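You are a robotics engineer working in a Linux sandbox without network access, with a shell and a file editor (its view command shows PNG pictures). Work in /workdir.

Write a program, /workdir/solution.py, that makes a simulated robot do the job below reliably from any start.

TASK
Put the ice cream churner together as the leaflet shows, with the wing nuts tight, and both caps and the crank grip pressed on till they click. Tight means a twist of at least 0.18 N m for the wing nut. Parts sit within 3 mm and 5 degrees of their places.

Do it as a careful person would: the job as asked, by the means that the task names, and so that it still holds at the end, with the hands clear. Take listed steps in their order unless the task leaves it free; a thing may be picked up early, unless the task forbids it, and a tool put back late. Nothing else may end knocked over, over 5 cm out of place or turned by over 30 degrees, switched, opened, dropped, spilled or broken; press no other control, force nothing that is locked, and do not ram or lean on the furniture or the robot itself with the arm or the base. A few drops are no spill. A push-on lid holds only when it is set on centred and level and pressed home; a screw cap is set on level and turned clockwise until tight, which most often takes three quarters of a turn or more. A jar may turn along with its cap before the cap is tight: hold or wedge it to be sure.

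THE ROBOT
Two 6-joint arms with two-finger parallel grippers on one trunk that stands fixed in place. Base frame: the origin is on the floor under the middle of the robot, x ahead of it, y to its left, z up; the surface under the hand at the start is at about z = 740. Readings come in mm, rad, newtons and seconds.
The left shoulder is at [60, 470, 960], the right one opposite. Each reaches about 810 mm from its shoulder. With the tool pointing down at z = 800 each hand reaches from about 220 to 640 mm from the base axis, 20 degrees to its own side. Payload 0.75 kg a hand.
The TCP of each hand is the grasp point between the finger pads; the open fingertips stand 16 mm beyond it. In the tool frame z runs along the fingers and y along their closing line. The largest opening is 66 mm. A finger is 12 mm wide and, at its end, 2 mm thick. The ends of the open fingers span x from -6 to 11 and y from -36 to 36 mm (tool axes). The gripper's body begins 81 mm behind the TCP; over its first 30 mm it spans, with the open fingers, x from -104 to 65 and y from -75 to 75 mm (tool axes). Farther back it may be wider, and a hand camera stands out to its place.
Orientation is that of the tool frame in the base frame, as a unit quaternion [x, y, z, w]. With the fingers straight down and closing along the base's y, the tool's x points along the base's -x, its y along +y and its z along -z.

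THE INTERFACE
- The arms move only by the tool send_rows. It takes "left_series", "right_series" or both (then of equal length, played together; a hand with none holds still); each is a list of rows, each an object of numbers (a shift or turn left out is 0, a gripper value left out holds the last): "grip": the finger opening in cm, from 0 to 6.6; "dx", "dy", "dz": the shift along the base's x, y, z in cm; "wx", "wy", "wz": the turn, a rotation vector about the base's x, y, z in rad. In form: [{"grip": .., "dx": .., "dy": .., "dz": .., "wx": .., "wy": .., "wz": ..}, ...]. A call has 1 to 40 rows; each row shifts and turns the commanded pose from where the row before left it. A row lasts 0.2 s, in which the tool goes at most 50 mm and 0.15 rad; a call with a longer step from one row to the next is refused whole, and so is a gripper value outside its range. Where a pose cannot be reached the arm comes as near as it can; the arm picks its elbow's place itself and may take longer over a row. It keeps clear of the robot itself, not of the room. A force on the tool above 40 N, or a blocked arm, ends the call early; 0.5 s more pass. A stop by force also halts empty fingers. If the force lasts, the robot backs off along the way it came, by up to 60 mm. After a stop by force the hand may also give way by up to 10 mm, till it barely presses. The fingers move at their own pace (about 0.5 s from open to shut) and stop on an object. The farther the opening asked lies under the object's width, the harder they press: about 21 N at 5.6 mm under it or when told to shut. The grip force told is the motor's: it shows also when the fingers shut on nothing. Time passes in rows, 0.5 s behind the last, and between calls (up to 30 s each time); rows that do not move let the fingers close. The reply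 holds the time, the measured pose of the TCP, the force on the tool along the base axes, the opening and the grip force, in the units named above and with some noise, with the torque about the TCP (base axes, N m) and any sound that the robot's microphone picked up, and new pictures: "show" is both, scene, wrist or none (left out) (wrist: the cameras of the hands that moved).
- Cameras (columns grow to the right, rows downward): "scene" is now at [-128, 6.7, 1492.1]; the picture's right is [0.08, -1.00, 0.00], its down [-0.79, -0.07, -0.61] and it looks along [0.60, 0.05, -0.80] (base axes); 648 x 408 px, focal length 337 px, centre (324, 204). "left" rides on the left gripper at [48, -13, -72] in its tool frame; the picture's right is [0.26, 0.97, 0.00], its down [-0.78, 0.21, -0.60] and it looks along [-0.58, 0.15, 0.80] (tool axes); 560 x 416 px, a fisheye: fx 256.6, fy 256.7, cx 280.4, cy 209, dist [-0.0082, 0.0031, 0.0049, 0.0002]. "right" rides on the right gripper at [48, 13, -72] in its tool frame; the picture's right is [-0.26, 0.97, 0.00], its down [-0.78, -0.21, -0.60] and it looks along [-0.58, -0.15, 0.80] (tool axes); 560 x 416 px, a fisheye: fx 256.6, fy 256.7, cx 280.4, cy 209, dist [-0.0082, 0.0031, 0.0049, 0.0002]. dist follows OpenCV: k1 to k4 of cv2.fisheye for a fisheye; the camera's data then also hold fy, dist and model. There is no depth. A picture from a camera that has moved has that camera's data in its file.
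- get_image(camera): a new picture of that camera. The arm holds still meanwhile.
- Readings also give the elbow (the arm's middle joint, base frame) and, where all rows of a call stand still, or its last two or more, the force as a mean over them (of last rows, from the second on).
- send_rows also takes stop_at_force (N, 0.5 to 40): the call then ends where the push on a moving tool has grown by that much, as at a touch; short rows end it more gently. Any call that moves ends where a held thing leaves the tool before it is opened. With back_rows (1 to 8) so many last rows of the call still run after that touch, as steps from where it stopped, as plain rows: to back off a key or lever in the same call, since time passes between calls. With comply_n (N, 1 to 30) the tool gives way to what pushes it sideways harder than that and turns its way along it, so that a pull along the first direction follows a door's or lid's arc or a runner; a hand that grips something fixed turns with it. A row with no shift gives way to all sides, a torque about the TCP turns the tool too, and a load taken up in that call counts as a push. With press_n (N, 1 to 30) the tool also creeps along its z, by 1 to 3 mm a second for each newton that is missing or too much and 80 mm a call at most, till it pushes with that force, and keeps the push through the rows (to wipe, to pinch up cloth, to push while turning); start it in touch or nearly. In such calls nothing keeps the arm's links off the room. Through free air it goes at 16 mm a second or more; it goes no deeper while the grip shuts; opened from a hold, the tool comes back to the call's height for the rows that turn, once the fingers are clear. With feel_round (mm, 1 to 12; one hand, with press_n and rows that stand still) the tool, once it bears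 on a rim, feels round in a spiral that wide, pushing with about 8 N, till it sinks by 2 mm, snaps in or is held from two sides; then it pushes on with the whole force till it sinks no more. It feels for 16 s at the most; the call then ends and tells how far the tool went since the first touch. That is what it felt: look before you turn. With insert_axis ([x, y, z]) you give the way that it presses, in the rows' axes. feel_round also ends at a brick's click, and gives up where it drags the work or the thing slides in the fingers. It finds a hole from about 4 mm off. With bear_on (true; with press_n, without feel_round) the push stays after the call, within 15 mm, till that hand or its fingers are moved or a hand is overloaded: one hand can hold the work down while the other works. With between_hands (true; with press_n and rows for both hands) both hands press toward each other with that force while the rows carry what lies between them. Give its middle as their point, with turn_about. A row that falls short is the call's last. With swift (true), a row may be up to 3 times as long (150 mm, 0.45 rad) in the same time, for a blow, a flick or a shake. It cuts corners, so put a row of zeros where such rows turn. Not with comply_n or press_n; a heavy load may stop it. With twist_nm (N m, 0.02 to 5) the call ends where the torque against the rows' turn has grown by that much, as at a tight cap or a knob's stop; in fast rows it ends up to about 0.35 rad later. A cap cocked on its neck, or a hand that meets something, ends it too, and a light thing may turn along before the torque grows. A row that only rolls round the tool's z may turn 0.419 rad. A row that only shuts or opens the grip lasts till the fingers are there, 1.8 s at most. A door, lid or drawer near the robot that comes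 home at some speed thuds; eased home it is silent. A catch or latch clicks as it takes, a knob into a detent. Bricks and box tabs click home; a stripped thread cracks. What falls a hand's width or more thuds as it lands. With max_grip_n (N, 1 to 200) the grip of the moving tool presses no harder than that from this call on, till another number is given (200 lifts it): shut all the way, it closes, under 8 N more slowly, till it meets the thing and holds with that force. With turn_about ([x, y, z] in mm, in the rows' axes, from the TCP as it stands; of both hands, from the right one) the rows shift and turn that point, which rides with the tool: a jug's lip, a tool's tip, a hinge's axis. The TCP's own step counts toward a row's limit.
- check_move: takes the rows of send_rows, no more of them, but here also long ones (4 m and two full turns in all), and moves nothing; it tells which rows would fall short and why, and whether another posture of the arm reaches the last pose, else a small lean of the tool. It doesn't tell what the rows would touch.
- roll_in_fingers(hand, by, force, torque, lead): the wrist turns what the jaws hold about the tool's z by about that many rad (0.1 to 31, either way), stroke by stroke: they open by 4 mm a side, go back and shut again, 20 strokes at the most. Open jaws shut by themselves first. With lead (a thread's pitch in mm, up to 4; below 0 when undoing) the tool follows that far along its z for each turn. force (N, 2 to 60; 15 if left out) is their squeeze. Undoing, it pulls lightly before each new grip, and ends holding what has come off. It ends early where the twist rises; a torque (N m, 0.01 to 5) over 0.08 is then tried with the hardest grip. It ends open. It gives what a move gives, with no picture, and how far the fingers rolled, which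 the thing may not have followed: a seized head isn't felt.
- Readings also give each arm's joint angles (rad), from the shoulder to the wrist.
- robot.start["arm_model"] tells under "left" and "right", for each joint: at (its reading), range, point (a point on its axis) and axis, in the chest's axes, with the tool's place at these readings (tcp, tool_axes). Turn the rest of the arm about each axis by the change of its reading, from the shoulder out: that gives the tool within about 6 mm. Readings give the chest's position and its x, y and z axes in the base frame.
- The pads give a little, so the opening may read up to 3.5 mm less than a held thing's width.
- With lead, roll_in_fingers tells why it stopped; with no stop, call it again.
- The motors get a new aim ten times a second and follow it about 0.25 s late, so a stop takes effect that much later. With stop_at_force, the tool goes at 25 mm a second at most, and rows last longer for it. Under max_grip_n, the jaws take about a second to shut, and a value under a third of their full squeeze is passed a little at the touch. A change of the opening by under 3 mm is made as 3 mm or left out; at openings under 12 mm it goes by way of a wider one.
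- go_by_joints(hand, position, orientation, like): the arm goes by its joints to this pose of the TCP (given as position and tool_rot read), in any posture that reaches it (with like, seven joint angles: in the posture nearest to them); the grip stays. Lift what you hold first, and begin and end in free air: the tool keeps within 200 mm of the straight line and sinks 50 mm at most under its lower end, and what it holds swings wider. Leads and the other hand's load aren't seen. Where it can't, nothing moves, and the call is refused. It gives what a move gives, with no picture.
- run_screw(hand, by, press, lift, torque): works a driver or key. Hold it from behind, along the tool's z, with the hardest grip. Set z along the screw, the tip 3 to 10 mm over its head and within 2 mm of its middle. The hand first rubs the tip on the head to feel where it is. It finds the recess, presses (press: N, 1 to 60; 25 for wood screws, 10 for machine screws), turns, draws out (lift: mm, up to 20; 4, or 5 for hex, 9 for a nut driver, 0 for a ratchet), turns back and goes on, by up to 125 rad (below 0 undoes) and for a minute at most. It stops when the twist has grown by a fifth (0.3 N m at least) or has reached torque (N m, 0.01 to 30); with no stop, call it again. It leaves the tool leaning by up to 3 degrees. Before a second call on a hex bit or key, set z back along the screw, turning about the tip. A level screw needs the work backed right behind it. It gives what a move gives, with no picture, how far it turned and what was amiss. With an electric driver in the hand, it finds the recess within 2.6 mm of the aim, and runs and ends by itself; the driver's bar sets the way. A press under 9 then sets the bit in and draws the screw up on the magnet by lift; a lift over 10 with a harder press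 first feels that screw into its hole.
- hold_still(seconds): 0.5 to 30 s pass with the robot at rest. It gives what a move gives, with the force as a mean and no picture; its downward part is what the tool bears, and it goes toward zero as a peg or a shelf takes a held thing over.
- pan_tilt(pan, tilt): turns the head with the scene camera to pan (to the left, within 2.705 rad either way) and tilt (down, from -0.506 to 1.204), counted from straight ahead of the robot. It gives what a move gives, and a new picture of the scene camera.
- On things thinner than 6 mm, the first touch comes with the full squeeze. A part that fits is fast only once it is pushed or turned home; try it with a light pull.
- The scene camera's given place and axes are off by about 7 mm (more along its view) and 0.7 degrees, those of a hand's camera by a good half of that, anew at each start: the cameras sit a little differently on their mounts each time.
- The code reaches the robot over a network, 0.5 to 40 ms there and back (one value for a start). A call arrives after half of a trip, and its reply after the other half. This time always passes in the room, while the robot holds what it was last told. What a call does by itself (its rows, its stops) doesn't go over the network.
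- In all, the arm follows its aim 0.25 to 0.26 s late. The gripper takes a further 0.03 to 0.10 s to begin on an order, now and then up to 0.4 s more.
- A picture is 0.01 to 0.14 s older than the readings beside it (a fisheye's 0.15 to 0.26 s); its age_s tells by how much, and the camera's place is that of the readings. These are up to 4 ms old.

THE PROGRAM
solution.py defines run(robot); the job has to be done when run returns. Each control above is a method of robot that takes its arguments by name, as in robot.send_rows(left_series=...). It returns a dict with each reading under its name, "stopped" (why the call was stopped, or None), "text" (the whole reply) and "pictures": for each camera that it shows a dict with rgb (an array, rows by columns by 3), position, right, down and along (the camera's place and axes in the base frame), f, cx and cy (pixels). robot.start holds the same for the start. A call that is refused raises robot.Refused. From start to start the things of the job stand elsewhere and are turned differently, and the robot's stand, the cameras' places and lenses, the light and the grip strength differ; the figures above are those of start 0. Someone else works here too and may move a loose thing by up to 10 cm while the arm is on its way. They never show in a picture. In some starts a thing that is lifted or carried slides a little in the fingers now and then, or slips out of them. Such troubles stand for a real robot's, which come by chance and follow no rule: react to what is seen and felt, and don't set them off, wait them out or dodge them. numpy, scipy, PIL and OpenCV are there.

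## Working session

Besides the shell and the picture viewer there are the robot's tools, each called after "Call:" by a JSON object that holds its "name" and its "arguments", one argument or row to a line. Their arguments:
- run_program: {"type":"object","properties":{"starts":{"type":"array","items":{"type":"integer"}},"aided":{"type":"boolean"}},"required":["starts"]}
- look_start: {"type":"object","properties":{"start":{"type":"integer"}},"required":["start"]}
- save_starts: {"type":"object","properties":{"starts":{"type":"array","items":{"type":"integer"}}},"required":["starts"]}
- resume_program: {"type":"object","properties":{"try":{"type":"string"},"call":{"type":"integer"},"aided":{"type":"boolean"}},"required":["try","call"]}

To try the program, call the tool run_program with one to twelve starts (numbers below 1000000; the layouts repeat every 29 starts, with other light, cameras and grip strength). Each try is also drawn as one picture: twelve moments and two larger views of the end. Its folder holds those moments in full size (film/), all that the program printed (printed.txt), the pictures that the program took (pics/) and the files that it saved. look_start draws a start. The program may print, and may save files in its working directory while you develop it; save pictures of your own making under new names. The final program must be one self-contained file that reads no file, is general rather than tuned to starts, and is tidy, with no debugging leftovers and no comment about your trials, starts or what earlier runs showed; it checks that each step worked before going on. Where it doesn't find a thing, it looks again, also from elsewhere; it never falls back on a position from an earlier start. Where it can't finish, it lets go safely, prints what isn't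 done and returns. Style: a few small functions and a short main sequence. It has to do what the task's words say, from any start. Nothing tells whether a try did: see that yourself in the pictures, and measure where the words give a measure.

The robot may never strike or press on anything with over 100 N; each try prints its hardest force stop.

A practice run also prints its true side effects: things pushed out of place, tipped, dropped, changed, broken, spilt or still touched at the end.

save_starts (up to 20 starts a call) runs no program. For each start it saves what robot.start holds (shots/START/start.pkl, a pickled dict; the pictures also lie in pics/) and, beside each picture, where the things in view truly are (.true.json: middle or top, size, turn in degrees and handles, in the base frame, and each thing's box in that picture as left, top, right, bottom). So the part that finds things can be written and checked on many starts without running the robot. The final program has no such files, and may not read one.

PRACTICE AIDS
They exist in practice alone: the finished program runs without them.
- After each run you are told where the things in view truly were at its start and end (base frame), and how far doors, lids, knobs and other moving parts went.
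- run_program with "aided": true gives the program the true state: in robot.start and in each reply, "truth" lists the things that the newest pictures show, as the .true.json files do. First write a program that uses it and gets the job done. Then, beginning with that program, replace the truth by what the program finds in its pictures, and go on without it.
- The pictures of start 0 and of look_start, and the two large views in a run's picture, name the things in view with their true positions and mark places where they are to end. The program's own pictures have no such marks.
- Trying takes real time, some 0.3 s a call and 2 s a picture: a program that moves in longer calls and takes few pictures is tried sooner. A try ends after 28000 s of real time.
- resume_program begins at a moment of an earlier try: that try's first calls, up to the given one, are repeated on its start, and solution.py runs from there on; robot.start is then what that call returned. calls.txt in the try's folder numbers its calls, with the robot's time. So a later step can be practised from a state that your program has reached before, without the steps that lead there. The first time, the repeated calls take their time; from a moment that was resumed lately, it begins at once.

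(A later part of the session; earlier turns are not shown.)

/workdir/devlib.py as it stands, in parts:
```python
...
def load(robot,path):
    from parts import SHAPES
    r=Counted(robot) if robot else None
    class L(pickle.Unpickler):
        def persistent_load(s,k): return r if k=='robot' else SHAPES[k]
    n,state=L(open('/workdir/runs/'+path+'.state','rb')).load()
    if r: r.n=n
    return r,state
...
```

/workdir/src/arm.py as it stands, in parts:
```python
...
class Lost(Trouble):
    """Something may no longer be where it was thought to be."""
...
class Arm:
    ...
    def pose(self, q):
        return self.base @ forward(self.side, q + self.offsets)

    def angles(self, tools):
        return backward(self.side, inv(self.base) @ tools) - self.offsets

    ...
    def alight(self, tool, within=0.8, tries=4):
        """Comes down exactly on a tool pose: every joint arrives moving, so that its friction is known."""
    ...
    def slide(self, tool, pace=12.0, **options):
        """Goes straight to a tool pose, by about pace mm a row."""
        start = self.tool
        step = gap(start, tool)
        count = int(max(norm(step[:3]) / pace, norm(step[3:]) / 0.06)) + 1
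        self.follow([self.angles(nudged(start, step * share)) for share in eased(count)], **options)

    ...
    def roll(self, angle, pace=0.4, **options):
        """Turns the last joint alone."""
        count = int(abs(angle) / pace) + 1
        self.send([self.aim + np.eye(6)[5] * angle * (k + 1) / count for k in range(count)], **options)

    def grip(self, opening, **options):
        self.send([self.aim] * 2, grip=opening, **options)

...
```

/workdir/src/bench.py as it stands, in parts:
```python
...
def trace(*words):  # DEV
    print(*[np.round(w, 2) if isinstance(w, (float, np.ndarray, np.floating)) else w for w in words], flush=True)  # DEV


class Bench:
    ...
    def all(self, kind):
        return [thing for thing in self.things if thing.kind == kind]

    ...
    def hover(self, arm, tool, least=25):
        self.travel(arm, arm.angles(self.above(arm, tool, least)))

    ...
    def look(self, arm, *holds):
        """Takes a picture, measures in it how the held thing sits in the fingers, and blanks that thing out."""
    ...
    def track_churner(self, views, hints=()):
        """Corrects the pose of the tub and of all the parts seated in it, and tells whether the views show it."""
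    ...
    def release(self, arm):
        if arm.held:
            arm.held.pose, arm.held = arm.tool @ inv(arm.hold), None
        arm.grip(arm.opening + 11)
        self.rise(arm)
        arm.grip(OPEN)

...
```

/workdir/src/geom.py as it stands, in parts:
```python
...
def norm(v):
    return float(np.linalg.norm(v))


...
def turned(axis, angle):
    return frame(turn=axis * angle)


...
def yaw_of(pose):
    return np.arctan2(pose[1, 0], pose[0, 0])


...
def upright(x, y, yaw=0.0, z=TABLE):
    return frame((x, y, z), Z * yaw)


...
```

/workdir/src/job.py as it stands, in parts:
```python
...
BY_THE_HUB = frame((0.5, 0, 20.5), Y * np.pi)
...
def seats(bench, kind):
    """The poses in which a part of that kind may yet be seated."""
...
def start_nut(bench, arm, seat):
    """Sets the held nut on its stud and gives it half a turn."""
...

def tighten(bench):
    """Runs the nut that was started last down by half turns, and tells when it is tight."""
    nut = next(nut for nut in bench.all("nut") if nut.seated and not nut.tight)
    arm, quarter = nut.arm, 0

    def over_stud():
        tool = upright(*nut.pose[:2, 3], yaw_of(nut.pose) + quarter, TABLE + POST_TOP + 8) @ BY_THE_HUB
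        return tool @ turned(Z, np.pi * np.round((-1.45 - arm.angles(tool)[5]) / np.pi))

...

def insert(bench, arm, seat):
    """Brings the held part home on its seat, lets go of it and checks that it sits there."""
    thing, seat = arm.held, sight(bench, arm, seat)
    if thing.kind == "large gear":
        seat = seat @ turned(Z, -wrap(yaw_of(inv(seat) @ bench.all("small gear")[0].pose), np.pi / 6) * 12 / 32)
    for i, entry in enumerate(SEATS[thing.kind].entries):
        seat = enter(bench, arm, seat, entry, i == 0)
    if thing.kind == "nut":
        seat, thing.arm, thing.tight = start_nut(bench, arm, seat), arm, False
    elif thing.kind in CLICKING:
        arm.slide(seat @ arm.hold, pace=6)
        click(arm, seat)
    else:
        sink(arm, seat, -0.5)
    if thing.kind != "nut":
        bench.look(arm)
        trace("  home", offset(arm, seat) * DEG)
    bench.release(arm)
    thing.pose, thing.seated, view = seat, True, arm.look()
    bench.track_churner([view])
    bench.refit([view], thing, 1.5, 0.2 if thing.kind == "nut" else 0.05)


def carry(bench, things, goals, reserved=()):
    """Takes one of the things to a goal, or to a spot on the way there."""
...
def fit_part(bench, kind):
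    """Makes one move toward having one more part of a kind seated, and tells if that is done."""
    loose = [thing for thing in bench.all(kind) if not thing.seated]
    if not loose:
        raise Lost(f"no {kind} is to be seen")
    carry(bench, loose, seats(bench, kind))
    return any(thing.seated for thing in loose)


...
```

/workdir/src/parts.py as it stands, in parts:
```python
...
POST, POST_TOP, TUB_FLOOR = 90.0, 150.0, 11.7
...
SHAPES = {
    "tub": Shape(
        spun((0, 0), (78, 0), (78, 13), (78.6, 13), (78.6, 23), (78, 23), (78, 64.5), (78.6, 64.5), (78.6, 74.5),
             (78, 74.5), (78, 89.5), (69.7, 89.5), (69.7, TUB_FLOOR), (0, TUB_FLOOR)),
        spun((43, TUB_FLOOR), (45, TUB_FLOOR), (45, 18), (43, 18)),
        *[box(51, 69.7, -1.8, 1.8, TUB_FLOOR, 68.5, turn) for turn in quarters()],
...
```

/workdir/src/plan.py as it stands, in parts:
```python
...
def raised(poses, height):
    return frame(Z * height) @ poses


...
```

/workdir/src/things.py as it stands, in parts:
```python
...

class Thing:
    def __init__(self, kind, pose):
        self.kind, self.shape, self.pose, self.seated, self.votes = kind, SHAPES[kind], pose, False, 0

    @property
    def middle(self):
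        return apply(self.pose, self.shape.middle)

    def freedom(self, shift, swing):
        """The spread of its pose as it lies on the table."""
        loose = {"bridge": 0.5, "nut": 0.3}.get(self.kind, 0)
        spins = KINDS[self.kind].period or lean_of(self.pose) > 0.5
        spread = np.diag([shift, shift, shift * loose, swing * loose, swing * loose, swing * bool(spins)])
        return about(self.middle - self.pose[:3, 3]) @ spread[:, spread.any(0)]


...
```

```bash
cd /workdir; cat src/geom.py src/fit.py src/tune.py src/view.py
```

```text
from collections import namedtuple
from contextlib import suppress
from functools import cache, cached_property

import cv2
import numpy as np
from scipy.spatial import ConvexHull
from scipy.spatial.transform import Rotation

X, Y, Z = np.eye(3)
TABLE = 740.0


# ---------------------------------------------------------------- geometry

def unit(v):
    return v / np.maximum(np.linalg.norm(v, axis=-1, keepdims=True), 1e-9)


def norm(v):
    return float(np.linalg.norm(v))


def wrap(angle, period=2 * np.pi):
    return (angle + period / 2) % period - period / 2


def frame(at=(0, 0, 0), turn=(0, 0, 0)):
    """A pose (4 by 4) from a place and a rotation vector or matrix."""
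    pose = np.eye(4)
    turn = np.asarray(turn, float)
    pose[:3, :3] = turn if turn.ndim == 2 else cv2.Rodrigues(turn)[0]
    pose[:3, 3] = at
    return pose


def turned(axis, angle):
    return frame(turn=axis * angle)


def inv(pose):
    return frame(-pose[:3, :3].T @ pose[:3, 3], pose[:3, :3].T)


def apply(pose, points):
    return np.asarray(points, float) @ pose[:3, :3].T + pose[:3, 3]


def rotvec(pose):
    return Rotation.from_matrix(pose[:3, :3]).as_rotvec()


def yaw_of(pose):
    return np.arctan2(pose[1, 0], pose[0, 0])


def lean_of(pose):
    return np.arccos(np.clip(pose[2, 2], -1, 1))


def upright(x, y, yaw=0.0, z=TABLE):
    return frame((x, y, z), Z * yaw)


def nudged(pose, step):
    """The pose shifted by step[:3] and turned about its own origin by step[3:]."""
    return frame(pose[:3, 3] + step[:3], frame(turn=step[3:])[:3, :3] @ pose[:3, :3])


def gap(a, b):
    """The step that nudges pose a onto pose b."""
    return np.r_[b[:3, 3] - a[:3, 3], rotvec(b @ inv(a))]


def polar(radius, angles):
    return np.stack([radius * np.cos(angles), radius * np.sin(angles)], -1)


def circle(radius, count=32, at=(0, 0)):
    return polar(radius, np.arange(count) * 2 * np.pi / count) + at


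def lattice(low, high, step):
    return np.stack(np.meshgrid(*[np.arange(a, b, step) for a, b in zip(low, high)], indexing="ij"), -1)


def level(points, z):
    return np.concatenate([points, np.full_like(points[..., :1], z)], -1)


def about(arm):
    """Turns a step about a point into the same step about an origin that lies arm before it."""
    return np.block([[np.eye(3), np.cross(np.eye(3), arm)], [np.zeros((3, 3)), np.eye(3)]])
from view import *


# ---------------------------------------------------------------- fitting shapes to pictures

BINS = 8


def edge_maps(view):
    """Edge strength in per cent by direction, at the blurs 4, 2 and 1 px."""
    if view.maps is None:
        gx, gy = (cv2.Sobel(view.tone, -1, i, 1 - i) / 8 for i in (1, 0))
        xx, xy, yy = (gx * gx).sum(2), (gx * gy).sum(2), (gy * gy).sum(2)
        strength = np.sqrt(xx + yy) + 1e-6
        layers = []
        for c, s in polar(1, np.arange(BINS) * np.pi / BINS):
            aligned = np.float32((c * c * xx + 2 * c * s * xy + s * s * yy) / strength ** 2) ** 4
            layers.append(aligned * strength ** 2 / (strength ** 2 + 0.15) * view.clear)
        sharp = np.stack(layers, -1)
        sharp = 100 * sharp - 50 * cv2.blur(sharp, (9, 9))
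        view.maps = {1: np.int8(sharp)}
        for blur in (2, 4):
            wide = cv2.dilate(sharp, np.ones((blur + 1, blur + 1)))
            view.maps[blur] = np.int8(cv2.GaussianBlur(wide, (0, 0), blur * 0.6))
    return view.maps


class Trace:
    """The visible edge points of a posed shape, and how their pixels move with the pose."""

    def __init__(self, view, shape, pose, others=(), most=400):
        self.view, self.index = view, visible_edges(view, shape, pose, others, most)
        self.local, self.pieces = shape.points[self.index], shape.pieces[self.index]
        self.move_to(pose)

    def move_to(self, pose):
        points = apply(pose, self.local)
        self.pixels, self.normals, self.lengths = across(self.view, points, self.pieces @ pose[:3, :3].T)
        self.weights = np.minimum(self.lengths, 2 * np.median(self.lengths) if len(points) else 1)
        self.weights /= self.weights.sum() + 1e-9
        arms = points - pose[:3, 3]
        shifts = np.array([np.broadcast_to(e, arms.shape) for e in (X, Y, Z)] + [np.cross(e, arms) for e in (X, Y, Z)])
        self.motion = (self.view.pixels(points + 1e-3 * shifts) - self.pixels) / 1e-3
        self.slopes = np.einsum("knj,nj->nk", self.motion, self.normals)

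    def scores(self, steps, blur):
        """How well the edges lie on the picture's after each of these steps."""
        maps = edge_maps(self.view)[blur]
        spots = np.float32(steps) @ np.float32(self.motion.reshape(6, -1)) + np.float32(self.pixels.ravel() + 0.5)
        columns = np.clip(spots[:, 0::2], 0, maps.shape[1] - 1).astype(np.int32)
        rows = np.clip(spots[:, 1::2], 0, maps.shape[0] - 1).astype(np.int32)
        bins = np.round(np.arctan2(self.normals[:, 1], self.normals[:, 0]) * BINS / np.pi).astype(np.int32) % BINS
        return maps.take((rows * maps.shape[1] + columns) * BINS + bins) @ np.float32(self.weights)

    def misfits(self, reach):
        """For each point the offset of the nearest good edge, and the trust in it."""
        offsets, slope = contrast(self.view, self.pixels, self.normals, reach + 1)
        a, b, c = slope[:, :-2], slope[:, 1:-1], slope[:, 2:]
        places = offsets[1:-1] + 0.25 * (a - c) / np.minimum(a - 2 * b + c, -1e-6)
        trust = ((b > a) & (b >= c)) * b ** 2 / (b ** 2 + 0.1) / (1 + (2 * places / reach) ** 2) ** 2
        best = np.arange(len(trust)), trust.argmax(1)
        return places[best], trust[best]

    def evidence(self, reach):
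        """What the edges tell about a step of the pose: the two sides of its normal equations."""
        misfit, trust = self.misfits(reach)
        weighted = self.slopes.T * trust * self.weights * 300
        return weighted @ self.slopes, weighted @ misfit


def search(traces, spread, offset, rng):
    """The step within the spread that lays the edges best, by a population that narrows down."""
    stiffness = sum((t.slopes @ spread).T * t.weights @ (t.slopes @ spread) for t in traces) / len(traces)
    reach = np.sqrt(np.trace(stiffness))
    crowd = rng.standard_normal((int(np.clip(reach * 250, 600, 4000)), spread.shape[1])) * 1.2 - offset
    crowd[0] = 0
    for blur, jitter in ((4, 2.5), (4, 1.5), (2, 1.2), (2, 0.8), (1, 0.6), (1, 0.3))[0 if reach > 4 else 2:]:
        merit = sum(t.scores(crowd @ spread.T, blur) for t in traces) - ((crowd + offset) ** 2).sum(1) / 2
        best = crowd[np.argsort(-merit)[:len(crowd) // 12]]
        shape = np.linalg.cholesky(np.linalg.inv(stiffness / jitter ** 2 + 4 * np.eye(len(stiffness))))
        crowd = np.r_[best, np.repeat(best, 10, 0) + rng.standard_normal((10 * len(best), len(shape))) @ shape.T]
    return crowd[0]


class Fit:
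    """The pose of a shape as one or more views show it.

    The spread says how far the guess may be off: six deviations, or the columns of a matrix.
    """

    def __init__(self, views, shape, guess, spread, others=(), wide=True):
        views = views if isinstance(views, list) else [views]
        spread = np.diag(spread)[:, np.array(spread) > 0] if np.ndim(spread) == 1 else spread
        self.pose, self.score, self.seen, self.known = guess, 0.0, 0, np.zeros((6, 6))
        offset, rng = np.zeros(spread.shape[1]), np.random.default_rng(0)
        for reaches in ((), (), (2.5, 2), (1.5, 1.2, 1.2))[0 if wide else 2:]:
            traces = [t for t in (Trace(v, shape, self.pose, others) for v in views) if len(t.index) > 11]
            if not traces:
                return
            if not reaches:
                offset = offset + search(traces, spread, offset, rng)
                self.pose = nudged(guess, spread @ offset)
            for reach in reaches:
                offset = offset + self.refine(traces, spread, offset, reach)
                self.pose = nudged(guess, spread @ offset)
                for trace in traces:
                    trace.move_to(self.pose)
        self.score = np.mean([t.misfits(2.0)[1] @ t.weights for t in traces])
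        self.seen, self.strain = sum(len(t.index) for t in traces), norm(offset)

    def refine(self, traces, spread, offset, reach):
        self.known, pull = map(sum, zip(*(trace.evidence(reach) for trace in traces)))
        return np.linalg.solve(spread.T @ self.known @ spread + np.eye(len(offset)), spread.T @ pull - offset)


def camera_spread(view, pose, shift, swing):
    """The spread of a thing's seeming pose when the camera's own is unsure."""
    arm = pose[:3, 3] - view.pose[:3, 3]
    return np.array([np.r_[e * shift, 0, 0, 0] for e in (X, Y, Z)]
                    + [np.r_[np.cross(e, arm), e] * swing for e in (X, Y, Z)]).T
from things import *
from arm import *


# ---------------------------------------------------------------- calibration

ERRORS = np.array([0.05] * 6 + [3, 3, 3, 0.006, 0.006, 0.001])
SURVEY = [(0.15, 290, 1000, 0, -0.3, 0), (0.05, 420, 1030, 0.35, 0.5, 0), (-0.45, 440, 1010, 0.35, 1.2, -0.9),
          (-0.5, 340, 980, 0, 2.5, 0), (-0.75, 520, 1040, 0.5, 0, 0), (-0.85, 450, 990, 0.35, -1.3, 1.2),
          (-1.1, 500, 980, 0.15, -0.4, 0), (-0.7, 360, 1020, 0.25, -2.4, -1.4)]
WANDER = np.repeat([0.8, 0.003], 3)


def find_mount(arm, views):
    """Finds how the camera sits on the hand, from the edges of the open fingers."""
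    plain = [View(view.picture, camera_mount(arm.side)) for view in views]
    knuckles = [(fingers(OPEN, tuple(KNUCKLE)), np.eye(4))]
    fit = Fit(plain, fingers(OPEN), np.eye(4), camera_spread(plain[0], np.eye(4), 4, 0.007), knuckles)
    arm.mount = inv(fit.pose) @ camera_mount(arm.side)


def align(view, things, shift, swing):
    """Corrects the pose of a view by the things in it."""
    group = Shape(*[Placed(solid, thing.pose) for thing in things for solid in thing.shape.solids], spacing=3)
    fit = Fit(view, group, np.eye(4), camera_spread(view, np.eye(4), shift, swing))
    view.pose = inv(fit.pose) @ view.pose


def calibrate(arms, views, things):
    """Adjusts the arms' errors, the views' poses and the things' poses to each other."""
    sizes = [12] * len(arms) + [6] * len(views) + [t.freedom(1, 1).shape[1] for t in things]
    slot = dict(zip(arms + views + things, np.split(np.eye(sum(sizes)), np.cumsum(sizes))))
    traces = [(v, t, Trace(v, t.shape, t.pose, solids(things, t), 120)) for v in views for t in things]
    for reach in (3, 3, 2, 2, 1.5, 1.2):
        terms = [(slot[arm], np.diag(ERRORS ** -2), -arm.errors / ERRORS ** 2) for arm in arms]
        for view in views:
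            rows, weights = slot[view], np.repeat([8, 0.012], 3) ** -2
            miss = gap(view.pose, View.stated(view.picture))
            if view.arm:
                side, q = view.arm.side, view.q + view.arm.offsets
                joints = about(forward(side, q)[:3, 3] - view.pose[:3, 3]) @ jacobian(side, q)
                rows = rows - np.c_[joints, about(shoulder(side) - view.pose[:3, 3])] @ slot[view.arm]
                miss = gap(view.pose, view.arm.pose(view.q) @ view.arm.mount)
                weights = WANDER ** -2 / (1 + norm(miss / WANDER) ** 2 / 25)
            terms.append((rows, np.diag(weights), weights * miss))
        for view, thing, trace in traces:
            if len(trace.index) > 11:
                trace.move_to(thing.pose)
                known, pull = trace.evidence(reach)
                depth = np.r_[thing.middle - view.pose[:3, 3], 0, 0, 0] * 0.03
                blind = np.eye(6) - np.outer(known @ depth, depth) / (depth @ known @ depth + 8)
                known, pull = blind @ known, blind @ pull
                carried = about(view.pose[:3, 3] - thing.pose[:3, 3]) @ slot[view]
                terms.append((thing.freedom(1, 0.02) @ slot[thing] - carried, known / 8, pull / 8))
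        step = np.linalg.solve(sum(rows.T @ known @ rows for rows, known, _ in terms) + np.eye(sum(sizes)) / 100,
                               sum(rows.T @ pull for rows, _, pull in terms))
        for arm in arms:
            arm.correct(arm.errors + slot[arm] @ step)
        for view in views:
            view.pose = nudged(view.pose, slot[view] @ step)
        for thing in things:
            thing.pose = nudged(thing.pose, thing.freedom(1, 0.02) @ slot[thing] @ step)


def find_all(views, table, kinds, things, fallen=False):
    """Adds to the known things those that are missing."""
    for kind in kinds:
        while sum(thing.kind == kind for thing in things) < KINDS[kind].count:
            thing = find(views, table, kind, things, KINDS[kind].stances[:None if fallen else 1])
            if not thing:
                break
            things.append(thing)
    return things


def understand(arms, scene, views):
    """Calibrates the arms by the things in their pictures, and gives the table and the things."""
    things = [t for t in find_all([scene], Table([scene]), list(KINDS)[:5], []) if t.score > 0.47]
    for arm in arms:
        find_mount(arm, [view for view in views if view.arm is arm][:3])
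    for swing in (0.05, 0.012):
        for view in views:
            view.pose = view.arm.pose(view.q) @ view.arm.mount
            align(view, things, 100 * swing + 3, swing)
        calibrate(arms, [scene] + views, things)
    for view in views:
        view.pose = view.arm.pose(view.q) @ view.arm.mount
    table = Table([scene] + views)
    things = find_all([scene] + views, table, KINDS, [])
    for thing in things:
        orient(best_views(views, thing, 6), thing, solids(things, thing))
    calibrate(arms, [scene] + views, things)
    return Table([scene] + views), things


def tour(robot, arms, move):
    """Looks the table over with the head and with both hands."""
    views = []
    for arm in arms:
        move(arm, arm.home())
    scene = View(robot.pan_tilt(pan=0, tilt=0.9)["pictures"]["scene"])
    for arm in arms:
        for stance in SURVEY:
            move(arm, arm.over(*stance))
            views.append(arm.look())
        move(arm, arm.home())
    return scene, views
from shapes import *


# ---------------------------------------------------------------- pictures

TINTS = {  # log red/green, log blue/green and log green against the table top: mean and scatter
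    "table": ((0, 0, 0), (0.09, 0.07, 1.2)), "wood": ((0.66, -0.4, -0.15), (0.17, 0.15, 0.6)),
    "blue": ((-0.44, 0.38, -0.2), (0.2, 0.12, 0.6)), "red": ((1.35, -0.05, -0.7), (0.35, 0.15, 0.6)),
    "brass": ((0.42, -0.24, 0.45), (0.13, 0.08, 0.45)), "white": ((0.36, 0, 0.65), (0.13, 0.08, 0.3)),
    "steel": ((0.32, 0.03, 0.2), (0.13, 0.08, 0.7)), "dark": ((0.36, 0.02, -0.65), (0.13, 0.08, 0.35))}


class View:
    """One picture, with its lens and the pose of its camera."""

    def __init__(self, picture, pose=None):
        self.picture, self.rgb, self.likeness, self.maps = picture, picture["rgb"], {}, None
        self.focal = np.array([picture["f"], picture.get("fy", picture["f"])])
        self.centre = np.array([picture["cx"], picture["cy"]]) - 0.5
        self.dist = picture.get("dist")
        self.pose, self.arm = self.stated(picture) if pose is None else pose, None
        self.tone = cv2.GaussianBlur(np.sqrt(self.rgb.astype(np.float32) + 8), (0, 0), 0.6)
        self.clear = np.ones(self.rgb.shape[:2], np.uint8)
        if self.dist is not None:
            self.clear = cv2.circle(self.clear * 0, tuple(self.centre.astype(int)), 272, 1, -1)

    @staticmethod
    def stated(picture):
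        axes = Rotation.from_matrix(np.array([picture[k] for k in ("right", "down", "along")]).T)
        return frame(picture["position"], axes.as_matrix())

    def bend(self, angle):
        return angle * (1 + sum(k * angle ** (2 * i + 2) for i, k in enumerate(self.dist)))

    def pixels(self, points):
        p = apply(inv(self.pose), points)
        if self.dist is None:
            return p[..., :2] / np.maximum(p[..., 2:], 1e-3) * self.focal + self.centre
        side = np.maximum(np.hypot(p[..., :1], p[..., 1:2]), 1e-9)
        return p[..., :2] / side * self.bend(np.arctan2(side, p[..., 2:])) * self.focal + self.centre

    def rays(self, pixels):
        p = (np.asarray(pixels, float) - self.centre) / self.focal
        side = np.maximum(np.linalg.norm(p, axis=-1, keepdims=True), 1e-9)
        angle = np.arctan(side) if self.dist is None else side * side / self.bend(side)
        return np.concatenate([p / side * np.sin(angle), np.cos(angle)], -1) @ self.pose[:3, :3].T

    def cover(self, points, border=5):
        """Marks the outline around these points as not clear."""
        outline = cv2.convexHull(np.int32(np.round(self.pixels(points))))
        cv2.polylines(cv2.fillConvexPoly(self.clear, outline, 0), [outline], True, 0, border)
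        self.maps = None

    def colour(self, tint):
        """How much each pixel looks like that tint, from 0 to 1."""
        if tint not in self.likeness:
            red, green, blue = cv2.split(np.log(cv2.GaussianBlur(np.float32(self.rgb), (0, 0), 0.7) + 4))
            colours = np.dstack([red - green, blue - green, green])
            near = colours[(self.clear > 0) & (green > 3.7)][::7]
            top = np.array([-0.32, -0.09, 0])
            for width in (0.25, 0.15, 0.1, 0.07):
                top = np.median(np.r_[near[np.linalg.norm((near - top)[:, :2], axis=1) < width], [top]], 0)
            mean, scatter = np.float32(TINTS[tint])
            distance = (((colours - np.float32(top) - mean) / scatter) ** 2).sum(2)
            self.likeness[tint] = np.uint8(255 * np.exp(-distance / 2) + 0.5)
        return self.likeness[tint] / np.float32(255)

    def on_level(self, pixels, z):
        """Where these pixels meet the level plane at height z."""
        rays = self.rays(pixels)
        return self.pose[:3, 3] + rays * (z - self.pose[2, 3]) / np.minimum(rays[..., 2:], -0.02)


def sample(image, pixels):
    spots = np.float32(pixels).reshape(-1, pixels.shape[-2], 2)
    values = cv2.remap(image, spots, None, cv2.INTER_LINEAR, borderMode=cv2.BORDER_CONSTANT)
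    return values.reshape(pixels.shape[:-1] + image.shape[2:])


def visible_edges(view, shape, pose, others=(), most=500):
    """The indices of the edge points of a posed shape that the view shows."""
    eye = apply(inv(pose), view.pose[:3, 3])
    index = shape.showing(eye)
    index = index[sample(view.clear, view.pixels(apply(pose, shape.points[index]))) > 0] if len(index) else index
    index = index[::1 + len(index) // (2 * most)]
    for other, place in [(shape, pose), *others]:
        there = inv(place) @ pose
        lifted = shape.points[index] + 0.45 * unit(shape.faces[index].sum(1))
        index = index[~other.blocks(apply(there, lifted), apply(there, eye))]
    return index[::1 + len(index) // most]


def across(view, points, pieces):
    """Pixels of edge points, the directions across their edges and the pixel lengths they stand for."""
    pixels = view.pixels(points)
    along = view.pixels(points + pieces) - pixels
    return pixels, unit(along)[:, ::-1] * (1, -1), np.linalg.norm(along, axis=1)


def contrast(view, pixels, normals, reach, step=0.5):
    """How sharply the picture changes across each edge, at offsets from -reach to reach."""
    offsets = np.arange(-reach - step, reach + 1.5 * step, step)
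    line = pixels[:, None] + normals[:, None] * offsets[:, None]
    side = normals[:, None, ::-1] * (1, -1)
    tones = sum(sample(view.tone, line + side * s) for s in (-1.2, 0, 1.2)) / 3
    slope = np.linalg.norm(tones[:, 2:] - tones[:, :-2], axis=2) / (2 * step)
    return offsets[1:-1], slope * (sample(view.clear, line[:, 1:-1]) > 0)
```

```bash
cd /workdir; cat src/shapes.py; cat v.py; ls runs | tail -8; cat runs/033_start5/printed.txt | tail -80
```

```text
from geom import *


# ---------------------------------------------------------------- shapes

class Solid:
    """An outline that is either swept along z or spun about z, with its edges."""

    CELL = 0.25

    def __init__(self, outline, heights=None, place=np.eye(4), hollow=False):
        self.outline, self.heights, self.place = np.array(outline, float), heights, place
        self.hollow, self.raster = hollow, None
        side = unit(np.roll(self.outline, -1, 0) - self.outline)
        normals = side[:, ::-1] * (1, -1)
        ends, faces, sharp = self.swept(normals) if heights else self.spun(normals)
        self.ends, self.faces, self.sharp = apply(place, ends), faces @ place[:3, :3].T, sharp

    def swept(self, normals):
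        low, high = (np.c_[self.outline, np.full(len(normals), z)] for z in self.heights)
        out = np.c_[normals, np.zeros(len(normals))]
        before, up = np.roll(out, 1, 0), np.tile(Z, (len(out), 1))
        ends = [(high, np.roll(high, -1, 0)), (low, np.roll(low, -1, 0)), (low, high)]
        faces = [(out, up), (out, -up), (out, before)]
        sharp = np.r_[np.ones(2 * len(out), bool), (out * before).sum(1) < 0.85]
        keep = len(out) if self.heights[0] == self.heights[1] else None
        return (np.concatenate(ends, 1).swapaxes(0, 1)[:keep],
                np.concatenate([(up, up)] if keep else faces, 1).swapaxes(0, 1), sharp[:keep])

    def spun(self, normals, count=48):
        angles = np.arange(count) * 2 * np.pi / count
        half = np.pi / count

        def ring(point, shift=0.0):
            return np.c_[polar(point[0], angles + shift), np.full(count, point[1])]

        ends, faces, sharp = [], [], []
        for i, (a, b) in enumerate(zip(self.outline, np.roll(self.outline, -1, 0))):
            if a[0] > 0:
                ends.append((ring(a), ring(a, 2 * half)))
                faces.append((ring(normals[i], half), ring(normals[i - 1], half)))
                sharp += [normals[i] @ normals[i - 1] < 0.85] * count
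            if a[0] + b[0] > 0 and abs(normals[i, 0]) > 0.1:
                ends.append((ring(a), ring(b)))
                faces.append((ring(normals[i], half), ring(normals[i], -half)))
                sharp += [False] * count
        return (np.concatenate(ends, 1).swapaxes(0, 1), np.concatenate(faces, 1).swapaxes(0, 1),
                np.array(sharp))

    def holds(self, points):
        """Which of the points lie inside."""
        corner = self.outline.min(0) - 1
        if self.raster is None:
            cells = np.round((self.outline - corner) / self.CELL).astype(np.int32)
            self.raster = cv2.fillPoly(np.zeros(cells.max(0)[::-1] + 3, np.uint8), [cells], 1) > 0
        p = apply(inv(self.place), points)
        flat = p[..., :2] if self.heights else np.stack([np.hypot(p[..., 0], p[..., 1]), p[..., 2]], -1)
        cell = np.clip((flat - corner) / self.CELL + 0.5, 0, np.array(self.raster.shape[::-1]) - 1).astype(int)
        inside = self.raster[cell[..., 1], cell[..., 0]]
        if self.heights:
            inside &= (p[..., 2] > self.heights[0]) & (p[..., 2] < self.heights[1])
        return inside

    def blocks(self, points, eye):
        """Which of the points it hides from the eye."""
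        low, high = self.ends.min((0, 1)), self.ends.max((0, 1))
        rays = unit(eye - points) + 1e-9
        a, b = (low - points) / rays, (high - points) / rays
        near, far = np.maximum(np.minimum(a, b).max(1), 1.5), np.maximum(a, b).min(1)
        hit = far > near
        if hit.any():
            steps = np.linspace(near[hit], far[hit], int(np.clip((far - near).max() / 1.0, 8, 120)))
            hit[hit] = self.holds(points[hit] + steps[..., None] * rays[hit]).any(0)
        return hit


class Hull(Solid):
    """The convex solid around some corners."""

    def __init__(self, corners):
        hull = ConvexHull(corners)
        self.planes, normals = hull.equations, hull.equations[:, :3]
        pairs = [(i, j, np.delete(hull.simplices[i], k)) for i, near in enumerate(hull.neighbors)
                 for k, j in enumerate(near) if i < j and normals[i] @ normals[j] < 0.999]
        self.ends = np.array([hull.points[ends] for _, _, ends in pairs])
        self.faces = np.array([normals[[i, j]] for i, j, _ in pairs])
        self.sharp = self.faces.prod(1).sum(1) < 0.85

    def holds(self, points):
        return (points @ self.planes[:, :3].T + self.planes[:, 3] < 0).all(-1)


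class Placed:
    """A solid moved to a pose."""

    def __init__(self, solid, pose):
        self.solid, self.back = solid, inv(pose)
        self.ends, self.faces, self.sharp = apply(pose, solid.ends), solid.faces @ pose[:3, :3].T, solid.sharp

    def blocks(self, points, eye):
        return self.solid.blocks(apply(self.back, points), apply(self.back, eye))


def spun(*profile, at=(0, 0)):
    """A turned piece from (radius, height) corners, outside upward first."""
    return Solid(profile, place=frame((*at, 0)))


def rod(radius, low, high, at=(0, 0), tip=0.0):
    top = [(radius, high - tip), (radius - tip, high)] if tip else [(radius, high)]
    return spun((0, low), (radius, low), *top, (0, high), at=at)


def box(x0, x1, y0, y1, z0, z1, place=np.eye(4)):
    return Solid([(x0, y0), (x1, y0), (x1, y1), (x0, y1)], (z0, z1), place)


def mark(outline, z):
    """A line on an upward face, such as the rim of a hole."""
    return Solid(outline, (z, z))


class Shape:
    """Solids that make up one thing, with points strewn along their edges."""

    def __init__(self, *solids, spacing=1.5):
        self.solids = solids
        self.ends, faces, sharp = (np.concatenate([getattr(s, key) for s in solids])
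                                   for key in ("ends", "faces", "sharp"))
        lengths = np.linalg.norm(self.ends[:, 1] - self.ends[:, 0], axis=1)
        counts = np.ceil(lengths / spacing).astype(int)
        self.edge = edge = np.repeat(np.arange(len(counts)), counts)
        self.share = (np.arange(len(edge)) - (np.cumsum(counts) - counts)[edge] + 0.5) / counts[edge]
        along = (self.ends[:, 1] - self.ends[:, 0])[edge]
        self.points = self.ends[edge, 0] + along * self.share[:, None]
        self.pieces = along / counts[edge, None]
        self.faces, self.sharp = faces[edge], sharp[edge]
        self.spacing, self.middle = spacing, (self.points.min(0) + self.points.max(0)) / 2

    def holds(self, points):
        return np.any([solid.holds(points) for solid in self.solids], 0)

    @cached_property
    def filling(self):
        """Points all through its body, in random order."""
        grid = lattice(self.points.min(0) + 0.6, self.points.max(0), self.spacing * 1.2).reshape(-1, 3)
        return np.random.default_rng(0).permutation(grid[self.holds(grid)])

    def blocks(self, points, eye):
        hidden = np.zeros(len(points), bool)
        for solid in self.solids:
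            hidden[~hidden] = solid.blocks(points[~hidden], eye)
        return hidden

    def showing(self, eye):
        """The indices of the edge points that face the eye."""
        facing = np.einsum("nkj,nj->nk", self.faces, eye - self.points) > 0
        return np.flatnonzero(np.where(self.sharp, facing.any(1), facing[:, 0] != facing[:, 1]))
# v.py RUN KINDS CALLS... : overlay of the believed poses on logged views
from devlib import *
from calib import draw,sheet
from job import *
V=views(sys.argv[1]); kinds=sys.argv[2].split(',')
if len(sys.argv)<4: print([(n,v.held) for n,v in V.items()]); sys.exit()
ims=[]
for n in sys.argv[3:]:
    v=V[int(n)]; items=[]
    T=[(k,p) for k,p in v.things if k==kinds[0]]
    k,p=min(T,key=lambda t:norm(t[1][:3,3]-v.tool[:3,3]))
    if v.held==k: p=v.tool@inv(v.hold)
    items=[(SHAPES[k],p)]
    A=v.pixels(apply(p,SHAPES[k].points)); c=(A.min(0)+A.max(0))/2; r=(A.max(0)-A.min(0)).max()/2+int(os.environ.get('PAD',25)); size=int(os.environ.get('SIZE',520))
    items+=[(SHAPES[k],v.tool@inv(v.hold) if v.held==k else p) for k,p in v.things if k in kinds[1:]]
    s=size/(2*r); lo=c-r
    im=cv2.warpAffine(v.rgb[...,::-1].copy(),np.array([[s,0,-lo[0]*s],[0,s,-lo[1]*s]]),(size,size),flags=cv2.INTER_CUBIC)
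    if not os.environ.get('RAW'):
      for (S,p),col in zip(items,[(255,0,255),(0,255,255),(0,255,0),(255,255,0),(0,0,255)]*5):
        for q in v.pixels(apply(p,S.points[visible_edges(v,S,p,[o for o in items if o[1] is not p],3000)])): cv2.circle(im,tuple(np.round((q-lo)*s*16).astype(int)),12,col,-1,cv2.LINE_AA,4)
    cv2.putText(im,n,(4,14),0,0.5,(0,255,255),1); ims.append(im)
sheet(ims,cols=min(3,len(ims)))
031_start0
031_start1
031_start2
031_start4
031_start6
031_start7
032_start5
033_start5
  stroke 1.52 12.6 0.08 [ 0.92 -2.07 -0.99]
  stroke 1.52 12.9 0.11 [ 0.18 -1.9  -2.17]
  stroke 1.52 11.9 0.08 [ 0.11 -1.1   1.17]
  stroke 1.52 12.6 0.15 [ 1.62 -2.54 -1.95]
  stroke 1.52 12.2 0.16 [ 0.74 -2.66 -1.92]
  stroke -0.87 11.9 -0.1 [ 0.4  -0.77  1.45]
  proof -0.78 0.08 stopped in row 4 (right hand): the torque grew by the amount asked; the commanded pose is now the measured one
  churner 0.43 [-1.11  3.   -0.05  0.    0.    2.28]
  see 390 nut 0.44 [ 0.5  -0.36  0.2  -0.13 -2.73 -4.55]
saved s8 call 390
carry 390 nut right 9.0 [ 262.75 -359.2   746.65]
  see 394 nut 0.86 [ 0.55  0.28  0.26 -0.21  0.3   0.43]
  shut 33.0 34 [ 0.97  0.12 -0.02] 6.1
  hold 402 0.77 [-1.16  0.9  -1.36 -6.02 -4.06  0.25] 33.0
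  hold 405 0.75 [ 0.    0.04  0.02  0.25 -0.   -0.75] 33.0
  see 412 nut 0.74 [-0.94  0.99  0.46  0.25  0.09 -2.54]
carry 412 nut left 5.03 [432.11 -40.06 750.46]
  see 418 nut 0.69 [ 0.57 -0.18  0.64 -0.49 -0.29 -0.91]
  shut 32.6 34 [-0.54  0.22  1.02] 31.9
  hold 425 0.73 [-0.62 -0.21 -0.06 -0.48  0.22 -0.5 ] 32.6
  hold 428 0.75 [-0.03  0.31 -0.27  0.41  0.22  0.37] 32.6
  see 437 nut 0.66 [-0.02 -0.08  0.78  0.24 -0.07 -0.15]
carry 437 nut left 0.26 [450.21 264.77 750.78]
  see 440 nut 0.66 [-0.51 -0.1   0.33 -0.19  0.15  0.38]
  shut 12.6 14 [-0.43  0.72 -1.29] 32.0
  hold 446 0.67 [ 0.39  0.58 -0.65  0.61  0.04 -0.12] 12.6
  hold 448 0.75 [-0.02  0.04  0.09  0.23  0.04 -0.07] 12.6
  hold 450 0.72 [-0.12 -0.16  0.15 -0.18  0.2   0.1 ] 12.6
  hold 452 0.7 [-0.1  -0.31  0.29 -0.54  0.06  0.08] 12.6
  churner 0.44 [ 0.3   0.76  0.14  0.02  0.01 -0.86]
  see 452 bridge 0.57 [ 0.23 -0.39  0.19 -3.83 -1.71  0.47]
  over 12 [ 0.38  0.12 11.6   0.11 -0.17  0.02]
  hold 459 0.69 [ 0.38  0.19 -0.71  0.49  0.52 11.42] 12.2
  started [0.17 0.97 6.14]
  stroke 1.74 13.3 0.13 [ 1.3   1.17 -0.55]
  stroke 1.73 13.3 0.09 [ 0.49  1.47 -1.12]
  stroke 1.73 13.3 0.09 [ 3.07  2.12 -1.35]
  stroke 1.73 13.3 0.11 [ 3.68  2.93 -0.46]
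  stroke 1.73 13.3 0.13 [ 4.6   3.07 -1.09]
  stroke 1.73 13.3 0.08 [ 5.98  2.8  -0.8 ]
  stroke 1.72 12.9 0.1 [ 5.71  3.12 -0.89]
  stroke 1.72 13.3 0.1 [ 6.37  3.89 -2.06]
Trying again: the nut is off its stud.
  churner 0.27 [22.06 -9.78  0.17  0.   -0.02 -3.25]
stock [('large gear', np.float64(0.69)), ('small gear', np.float64(0.66)), ('grip', np.float64(0.75)), ('white cap', np.float64(0.49)), ('black cap', np.float64(0.72)), ('nut', np.float64(0.15))]
  found rest 0.7 [ 499.37 -117.41  746.25] 0.0
  found nut 0.33 [ 187.6  -533.99  740.03] 1.58
carry 543 nut left inf [ 187.6  -533.99  740.03]
Trying again: there is no way to take the nut.
  churner 0.37 [ 2.45 -1.48  0.51 -0.   -0.03 -7.73]
stock [('large gear', np.float64(0.69)), ('small gear', np.float64(0.65)), ('grip', np.float64(0.74)), ('white cap', np.float64(0.48)), ('black cap', np.float64(0.71)), ('rest', np.float64(0.74)), ('nut', np.float64(0.33))]
  found nut 0.38 [207.11  93.27 744.66] 1.59
carry 580 nut left inf [207.11  93.27 744.66]
Trying again: there is no way to take the nut.
  churner 0.52 [  0.35  -0.02   0.46  -0.02  -0.   -10.08]
stock [('large gear', np.float64(0.71)), ('small gear', np.float64(0.62)), ('grip', np.float64(0.72)), ('white cap', np.float64(0.66)), ('black cap', np.float64(0.72)), ('rest', np.float64(0.7)), ('nut', np.float64(0.13))]
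  found nut 0.37 [802.73 309.47 744.87] 1.62
carry 617 nut left inf [802.73 309.47 744.87]
Trying again: there is no way to take the nut.
  churner 0.53 [-0.12  0.14  0.35 -0.02  0.    0.23]
stock [('large gear', np.float64(0.71)), ('small gear', np.float64(0.61)), ('grip', np.float64(0.76)), ('white cap', np.float64(0.62)), ('black cap', np.float64(0.72)), ('rest', np.float64(0.72)), ('nut', np.float64(0.37))]
  found nut 0.37 [810.13 314.11 743.42] 1.72
carry 654 nut left inf [810.13 314.11 743.42]
Trying again: there is no way to take the nut.
  churner 0.53 [ 0.11 -0.12  0.41 -0.   -0.01 -0.13]
stock [('large gear', np.float64(0.72)), ('small gear', np.float64(0.63)), ('grip', np.float64(0.77)), ('white cap', np.float64(0.65)), ('black cap', np.float64(0.74)), ('rest', np.float64(0.71)), ('nut', np.float64(0.35))]
  found nut 0.35 [811.02 314.47 742.47] 1.71
carry 691 nut left inf [811.02 314.47 742.47]
Trying again: there is no way to take the nut.
  churner 0.52 [-0.19  0.06  0.5  -0.01 -0.    0.07]
stock [('large gear', np.float64(0.7)), ('small gear', np.float64(0.61)), ('grip', np.float64(0.75)), ('white cap', np.float64(0.64)), ('black cap', np.float64(0.74)), ('rest', np.float64(0.72)), ('nut', np.float64(0.34))]
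  found nut 0.36 [803.97 310.73 748.84] 1.63
carry 728 nut left inf [803.97 310.73 748.84]
Trying again: there is no way to take the nut.
  churner 0.51 [ 0.21 -0.1   0.47 -0.02 -0.   -0.09]
stock [('large gear', np.float64(0.69)), ('small gear', np.float64(0.61)), ('grip', np.float64(0.7)), ('white cap', np.float64(0.63)), ('black cap', np.float64(0.73)), ('rest', np.float64(0.69)), ('nut', np.float64(0.34))]
  found nut 0.36 [813.04 314.85 742.44] 1.73
carry 765 nut left inf [813.04 314.85 742.44]
Trying again: there is no way to take the nut.
FAILED nut
```

View /workdir/start0/pics/000_scene.png

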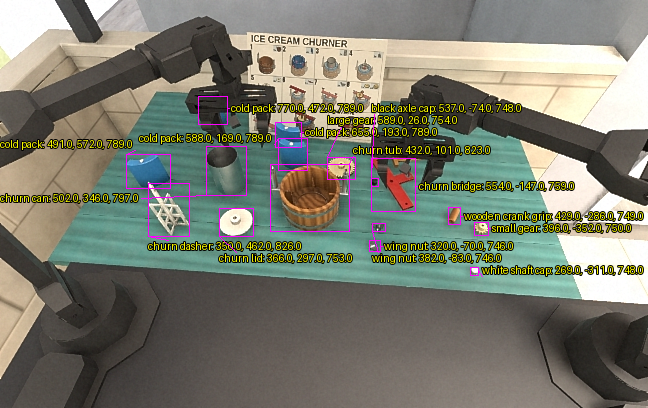

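```bash
cd /workdir; python3 - <<'E'
import re
p='src/things.py'; s=open(p).read()
s=s.replace('''class Thing:
    def __init__(self, kind, pose):
        self.kind, self.shape, self.pose, self.seated, self.votes = kind, SHAPES[kind], pose, False, 0
''','''class Thing:
    seated = tight = False
    score = votes = 0

    def __init__(self, kind, pose):
        self.kind, self.shape, self.pose = kind, SHAPES[kind], pose
''')
open(p,'w').write(s)
p='src/job.py'; s=open(p).read()
a=s.index('def tighten(bench):'); b=s.index('def insert(')
s=s[:a]+'''def stroke(bench, arm, nut):
    """Takes a started nut by its hub, gives it up to half a turn, and tells if it is tight."""
    tool = upright(*nut.pose[:2, 3], yaw_of(nut.pose), TABLE + POST_TOP + 8) @ BY_THE_HUB
    tool = tool @ turned(Z, np.pi * np.round((-1.3 - arm.angles(tool)[5]) / np.pi))
    if norm(gap(tool, arm.tool)[:3]) > 12:
        bench.hover(arm, tool)
        arm.grip(46)
        arm.slide(raised(tool, 10))
    else:
        arm.grip(46)
        arm.roll(arm.angles(tool)[5] - arm.aim[5])
    arm.alight(tool, 1.5, 2)
    arm.grip(0, max_grip_n=200)
    if arm.opening < 8:
        nut.seated = arm.opening > 3.5
        raise Lost("the nut is not on its stud")
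    if arm.opening > 26:
        nut.pose = nut.pose @ turned(Z, np.pi / 2)
        return False
    arm.roll(1.55 - arm.aim[5], 0.2, twist_nm=0.22)
    trace("  stroke", arm.q[5], arm.opening, arm.reply[arm.side + "_moment"][2], gap(tool, arm.tool)[:3])
    if arm.stopped:
        arm.roll(0.6, 0.04, twist_nm=0.25)
        trace("  proof", arm.q[5], arm.reply[arm.side + "_moment"][2], arm.stopped)
        nut.tight = bool(arm.stopped)
    nut.pose = upright(*nut.pose[:2, 3], yaw_of(arm.tool @ inv(BY_THE_HUB)), TABLE + POST_TOP + 8)
    if nut.tight:
        bench.release(arm)
        bench.track_churner([arm.look()])
    elif norm(gap(tool, arm.tool)[:2]) > 2.5:
        arm.grip(46)
        bench.track_churner([arm.look()])
    return nut.tight


'''+s[b:]
s=s.replace('''        seat, thing.arm, thing.tight = start_nut(bench, arm, seat), arm, False''','''        seat, thing.arm = start_nut(bench, arm, seat), arm''')
s=s.replace('''    loose = [thing for thing in bench.all(kind) if not thing.seated]
    if not loose:
        raise Lost(f"no {kind} is to be seen")
    carry(bench, loose, seats(bench, kind))
    return any(thing.seated for thing in loose)
''','''    for nut in bench.all("nut"):
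        if nut.seated and not nut.tight:
            return any(stroke(bench, nut.arm, nut) for _ in range(18))
    loose = [thing for thing in bench.all(kind) if not thing.seated]
    if not loose:
        raise Lost(f"no {kind} is to be seen")
    carry(bench, loose, seats(bench, kind))
    return kind != "nut" and any(thing.seated for thing in loose)
''')
open(p,'w').write(s)
E
python3 -c "
import pickle
s=pickle.load(open('shots/0/start.pkl','rb'))
for k,v in s['arm_model']['left'].items(): print(k,v)
" | cut -c1-600
```

```text
at [0.70511, 0.12444, 0.0, 1.43082, -0.00017, 1.60867, 0.7011]
range [[-3.05433, 3.05433], [-1.81514, 1.22173], [0.0, 0.0], [0.03491, 3.10669], [-3.05433, 3.05433], [-1.8326, 2.19911], [-3.05433, 3.05433]]
point [[60.0, 470.0, -48.0], [60.0, 470.0, 0.0], [60.0, 470.0, 0.0], [133.4, 407.6, 290.3], [285.7, 278.0, 293.4], [361.8, 213.2, 295.0], [360.0, 214.7, 190.2]]
axis [[0.0, 0.0, -1.0], [0.6481, 0.7616, 0.0], [0.0, 0.0, 0.0], [0.6481, 0.7616, 0.0], [-0.7615, 0.648, -0.0156], [0.6481, 0.7616, 0.0001], [0.017, -0.0146, 0.9998]]
slides [False, False, False, False, False, False, False]
tcp [358.5, 216.1, 95.3]
tool_axes [[-0.9999, 0.003, 0.0162], [0.0033, 0.9999, 0.0146], [-0.0162, 0.0146, -0.9998]]
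```

Call:
{"name": "resume_program", "arguments": {
  "try": "021_start5",
  "call": 278
}}

```text
start 5: the program ran to its end; ended at 1847 s after 425 calls; force stops 0; side effects: none; picture: runs/034_start5/film.png
truly, at the start (base frame, mm): churn tub middle [325.0, 117.0, 823.0], turned -166.0 degrees; cold pack middle [513.0, 512.0, 789.0], turned -180.0 degrees; cold pack middle [361.0, 560.0, 789.0], turned -32.0 degrees; cold pack middle [556.0, 394.0, 789.0], turned 128.0 degrees; cold pack middle [467.0, 275.0, 789.0], turned 129.0 degrees; churn can middle [395.0, 439.0, 797.0], turned 8.0 degrees; churn dasher middle [246.0, 289.0, 826.0], turned 177.0 degrees; churn lid middle [240.0, 470.0, 753.0], turned -116.0 degrees; churn bridge middle [472.0, -157.0, 773.0], turned -83.0 degrees; small gear middle [521.0, 47.0, 750.0], turned 56.0 degrees; large gear middle [345.0, -238.0, 754.0], turned -1.0 degrees; wing nut middle [265.0, -362.0, 746.0], turned 109.0 degrees; wing nut middle [290.0, -91.0, 746.0], turned 53.0 degrees; white shaft cap middle [411.0, -12.0, 748.0], turned -27.0 degrees; black axle cap middle [371.0, -340.0, 748.0], turned 75.0 degrees; wooden crank grip middle [304.0, -150.0, 749.0], turned -178.0 degrees
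truly, at the end (base frame, mm): churn tub middle [273.0, 43.0, 823.0], turned -163.0 degrees; cold pack middle [297.0, 88.0, 801.0], turned 62.0 degrees; cold pack middle [318.0, 16.0, 801.0], turned -29.0 degrees; cold pack middle [250.0, -4.0, 801.0], turned -118.0 degrees; cold pack middle [227.0, 66.0, 801.0], turned 153.0 degrees; churn can middle [273.0, 42.0, 809.0], turned 120.0 degrees; churn dasher middle [273.0, 42.0, 842.0], turned -73.0 degrees; churn lid middle [273.0, 42.0, 874.0], turned 58.0 degrees; churn bridge middle [280.0, 18.0, 908.0], turned 17.0 degrees; small gear middle [521.0, 47.0, 750.0], turned 56.0 degrees; large gear middle [345.0, -238.0, 754.0], turned -1.0 degrees; wing nut middle [390.0, 27.0, 750.0], turned -126.0 degrees; wing nut middle [187.0, 16.0, 907.0], turned 148.0 degrees; white shaft cap middle [411.0, -12.0, 748.0], turned -27.0 degrees; black axle cap middle [371.0, -340.0, 748.0], turned 75.0 degrees; wooden crank grip middle [304.0, -150.0, 749.0], turned -178.0 degrees
21 nut 0.67 [ 0.06 -0.71  0.63  0.85  0.05 -3.41]
carry 421 nut right 19.66 [398.57  29.93 750.63]
  see 425 nut 0.67 [0.03 0.03 0.19 0.06 0.23 1.31]
  shut 33.3 34 [0.21 0.27 0.84] 4.5
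  hold 434 0.55 [-1.33  1.23 -5.52  4.01  6.37  1.84] 33.3
  hold 436 0.59 [-0.19 -0.07 -1.02 -1.35 -0.16 -1.99] 33.3
  see 443 nut 0.68 [ 3.27  0.9   0.12  0.52 -0.23 -1.23]
carry 443 nut left inf [386.68  29.44 750.12]
Trying again: there is no way to take the nut.
  churner 0.48 [-0.66  0.2   0.63 -0.   -0.04 -0.83] 2
stock [('large gear', 0.69), ('small gear', 0.63), ('grip', 0.72), ('white cap', 0.63), ('black cap', 0.72), ('nut', 0.7)]
  found rest 0.72 [ 499.28 -117.52  746.25] 0.0
carry 481 nut left inf [386.72  29.73 750.2 ]
Trying again: there is no way to take the nut.
  churner 0.48 [ 0.06  0.02  0.63  0.01 -0.02  0.05] 3
stock [('large gear', 0.7), ('small gear', 0.61), ('grip', 0.75), ('white cap', 0.65), ('black cap', 0.75), ('nut', 0.68), ('rest', 0.71)]
carry 518 nut left inf [387.19  30.32 749.53]
Trying again: there is no way to take the nut.
  churner 0.48 [0.04 0.01 0.46 0.   0.01 0.3 ] 4
stock [('large gear', 0.69), ('small gear', 0.65), ('grip', 0.73), ('white cap', 0.67), ('black cap', 0.72), ('nut', 0.65), ('rest', 0.68)]
carry 555 nut left inf [387.46  29.96 749.53]
Trying again: there is no way to take the nut.
  churner 0.47 [ 0.15 -0.14  0.79  0.01 -0.01 -0.03] 4
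stock [('large gear', 0.68), ('small gear', 0.66), ('grip', 0.73), ('white cap', 0.67), ('black cap', 0.72), ('nut', 0.62), ('rest', 0.73)]
carry 592 nut left inf [387.32  29.92 749.71]
Trying again: there is no way to take the nut.
  churner 0.48 [-0.1   0.05  0.63  0.01 -0.01 -0.02] 1
stock [('large gear', 0.69), ('small gear', 0.61), ('grip', 0.73), ('white cap', 0.66), ('black cap', 0.71), ('nut', 0.7), ('rest', 0.7)]
carry 629 nut left inf [387.11  30.15 749.37]
Trying again: there is no way to take the nut.
  churner 0.47 [-0.07  0.04  0.54  0.01 -0.02  0.07] 4
stock [('large gear', 0.68), ('small gear', 0.65), ('grip', 0.74), ('white cap', 0.65), ('black cap', 0.73), ('nut', 0.7), ('rest', 0.73)]
carry 666 nut left inf [387.11  30.22 749.19]
Trying again: there is no way to take the nut.
  churner 0.47 [-0.23  0.05  0.59  0.01  0.   -0.25] 4
stock [('large gear', 0.7), ('small gear', 0.63), ('grip', 0.76), ('white cap', 0.63), ('black cap', 0.7), ('nut', 0.53), ('rest', 0.71)]
carry 703 nut left inf [386.71  29.57 750.6 ]
Trying again: there is no way to take the nut.
FAILED nut
```

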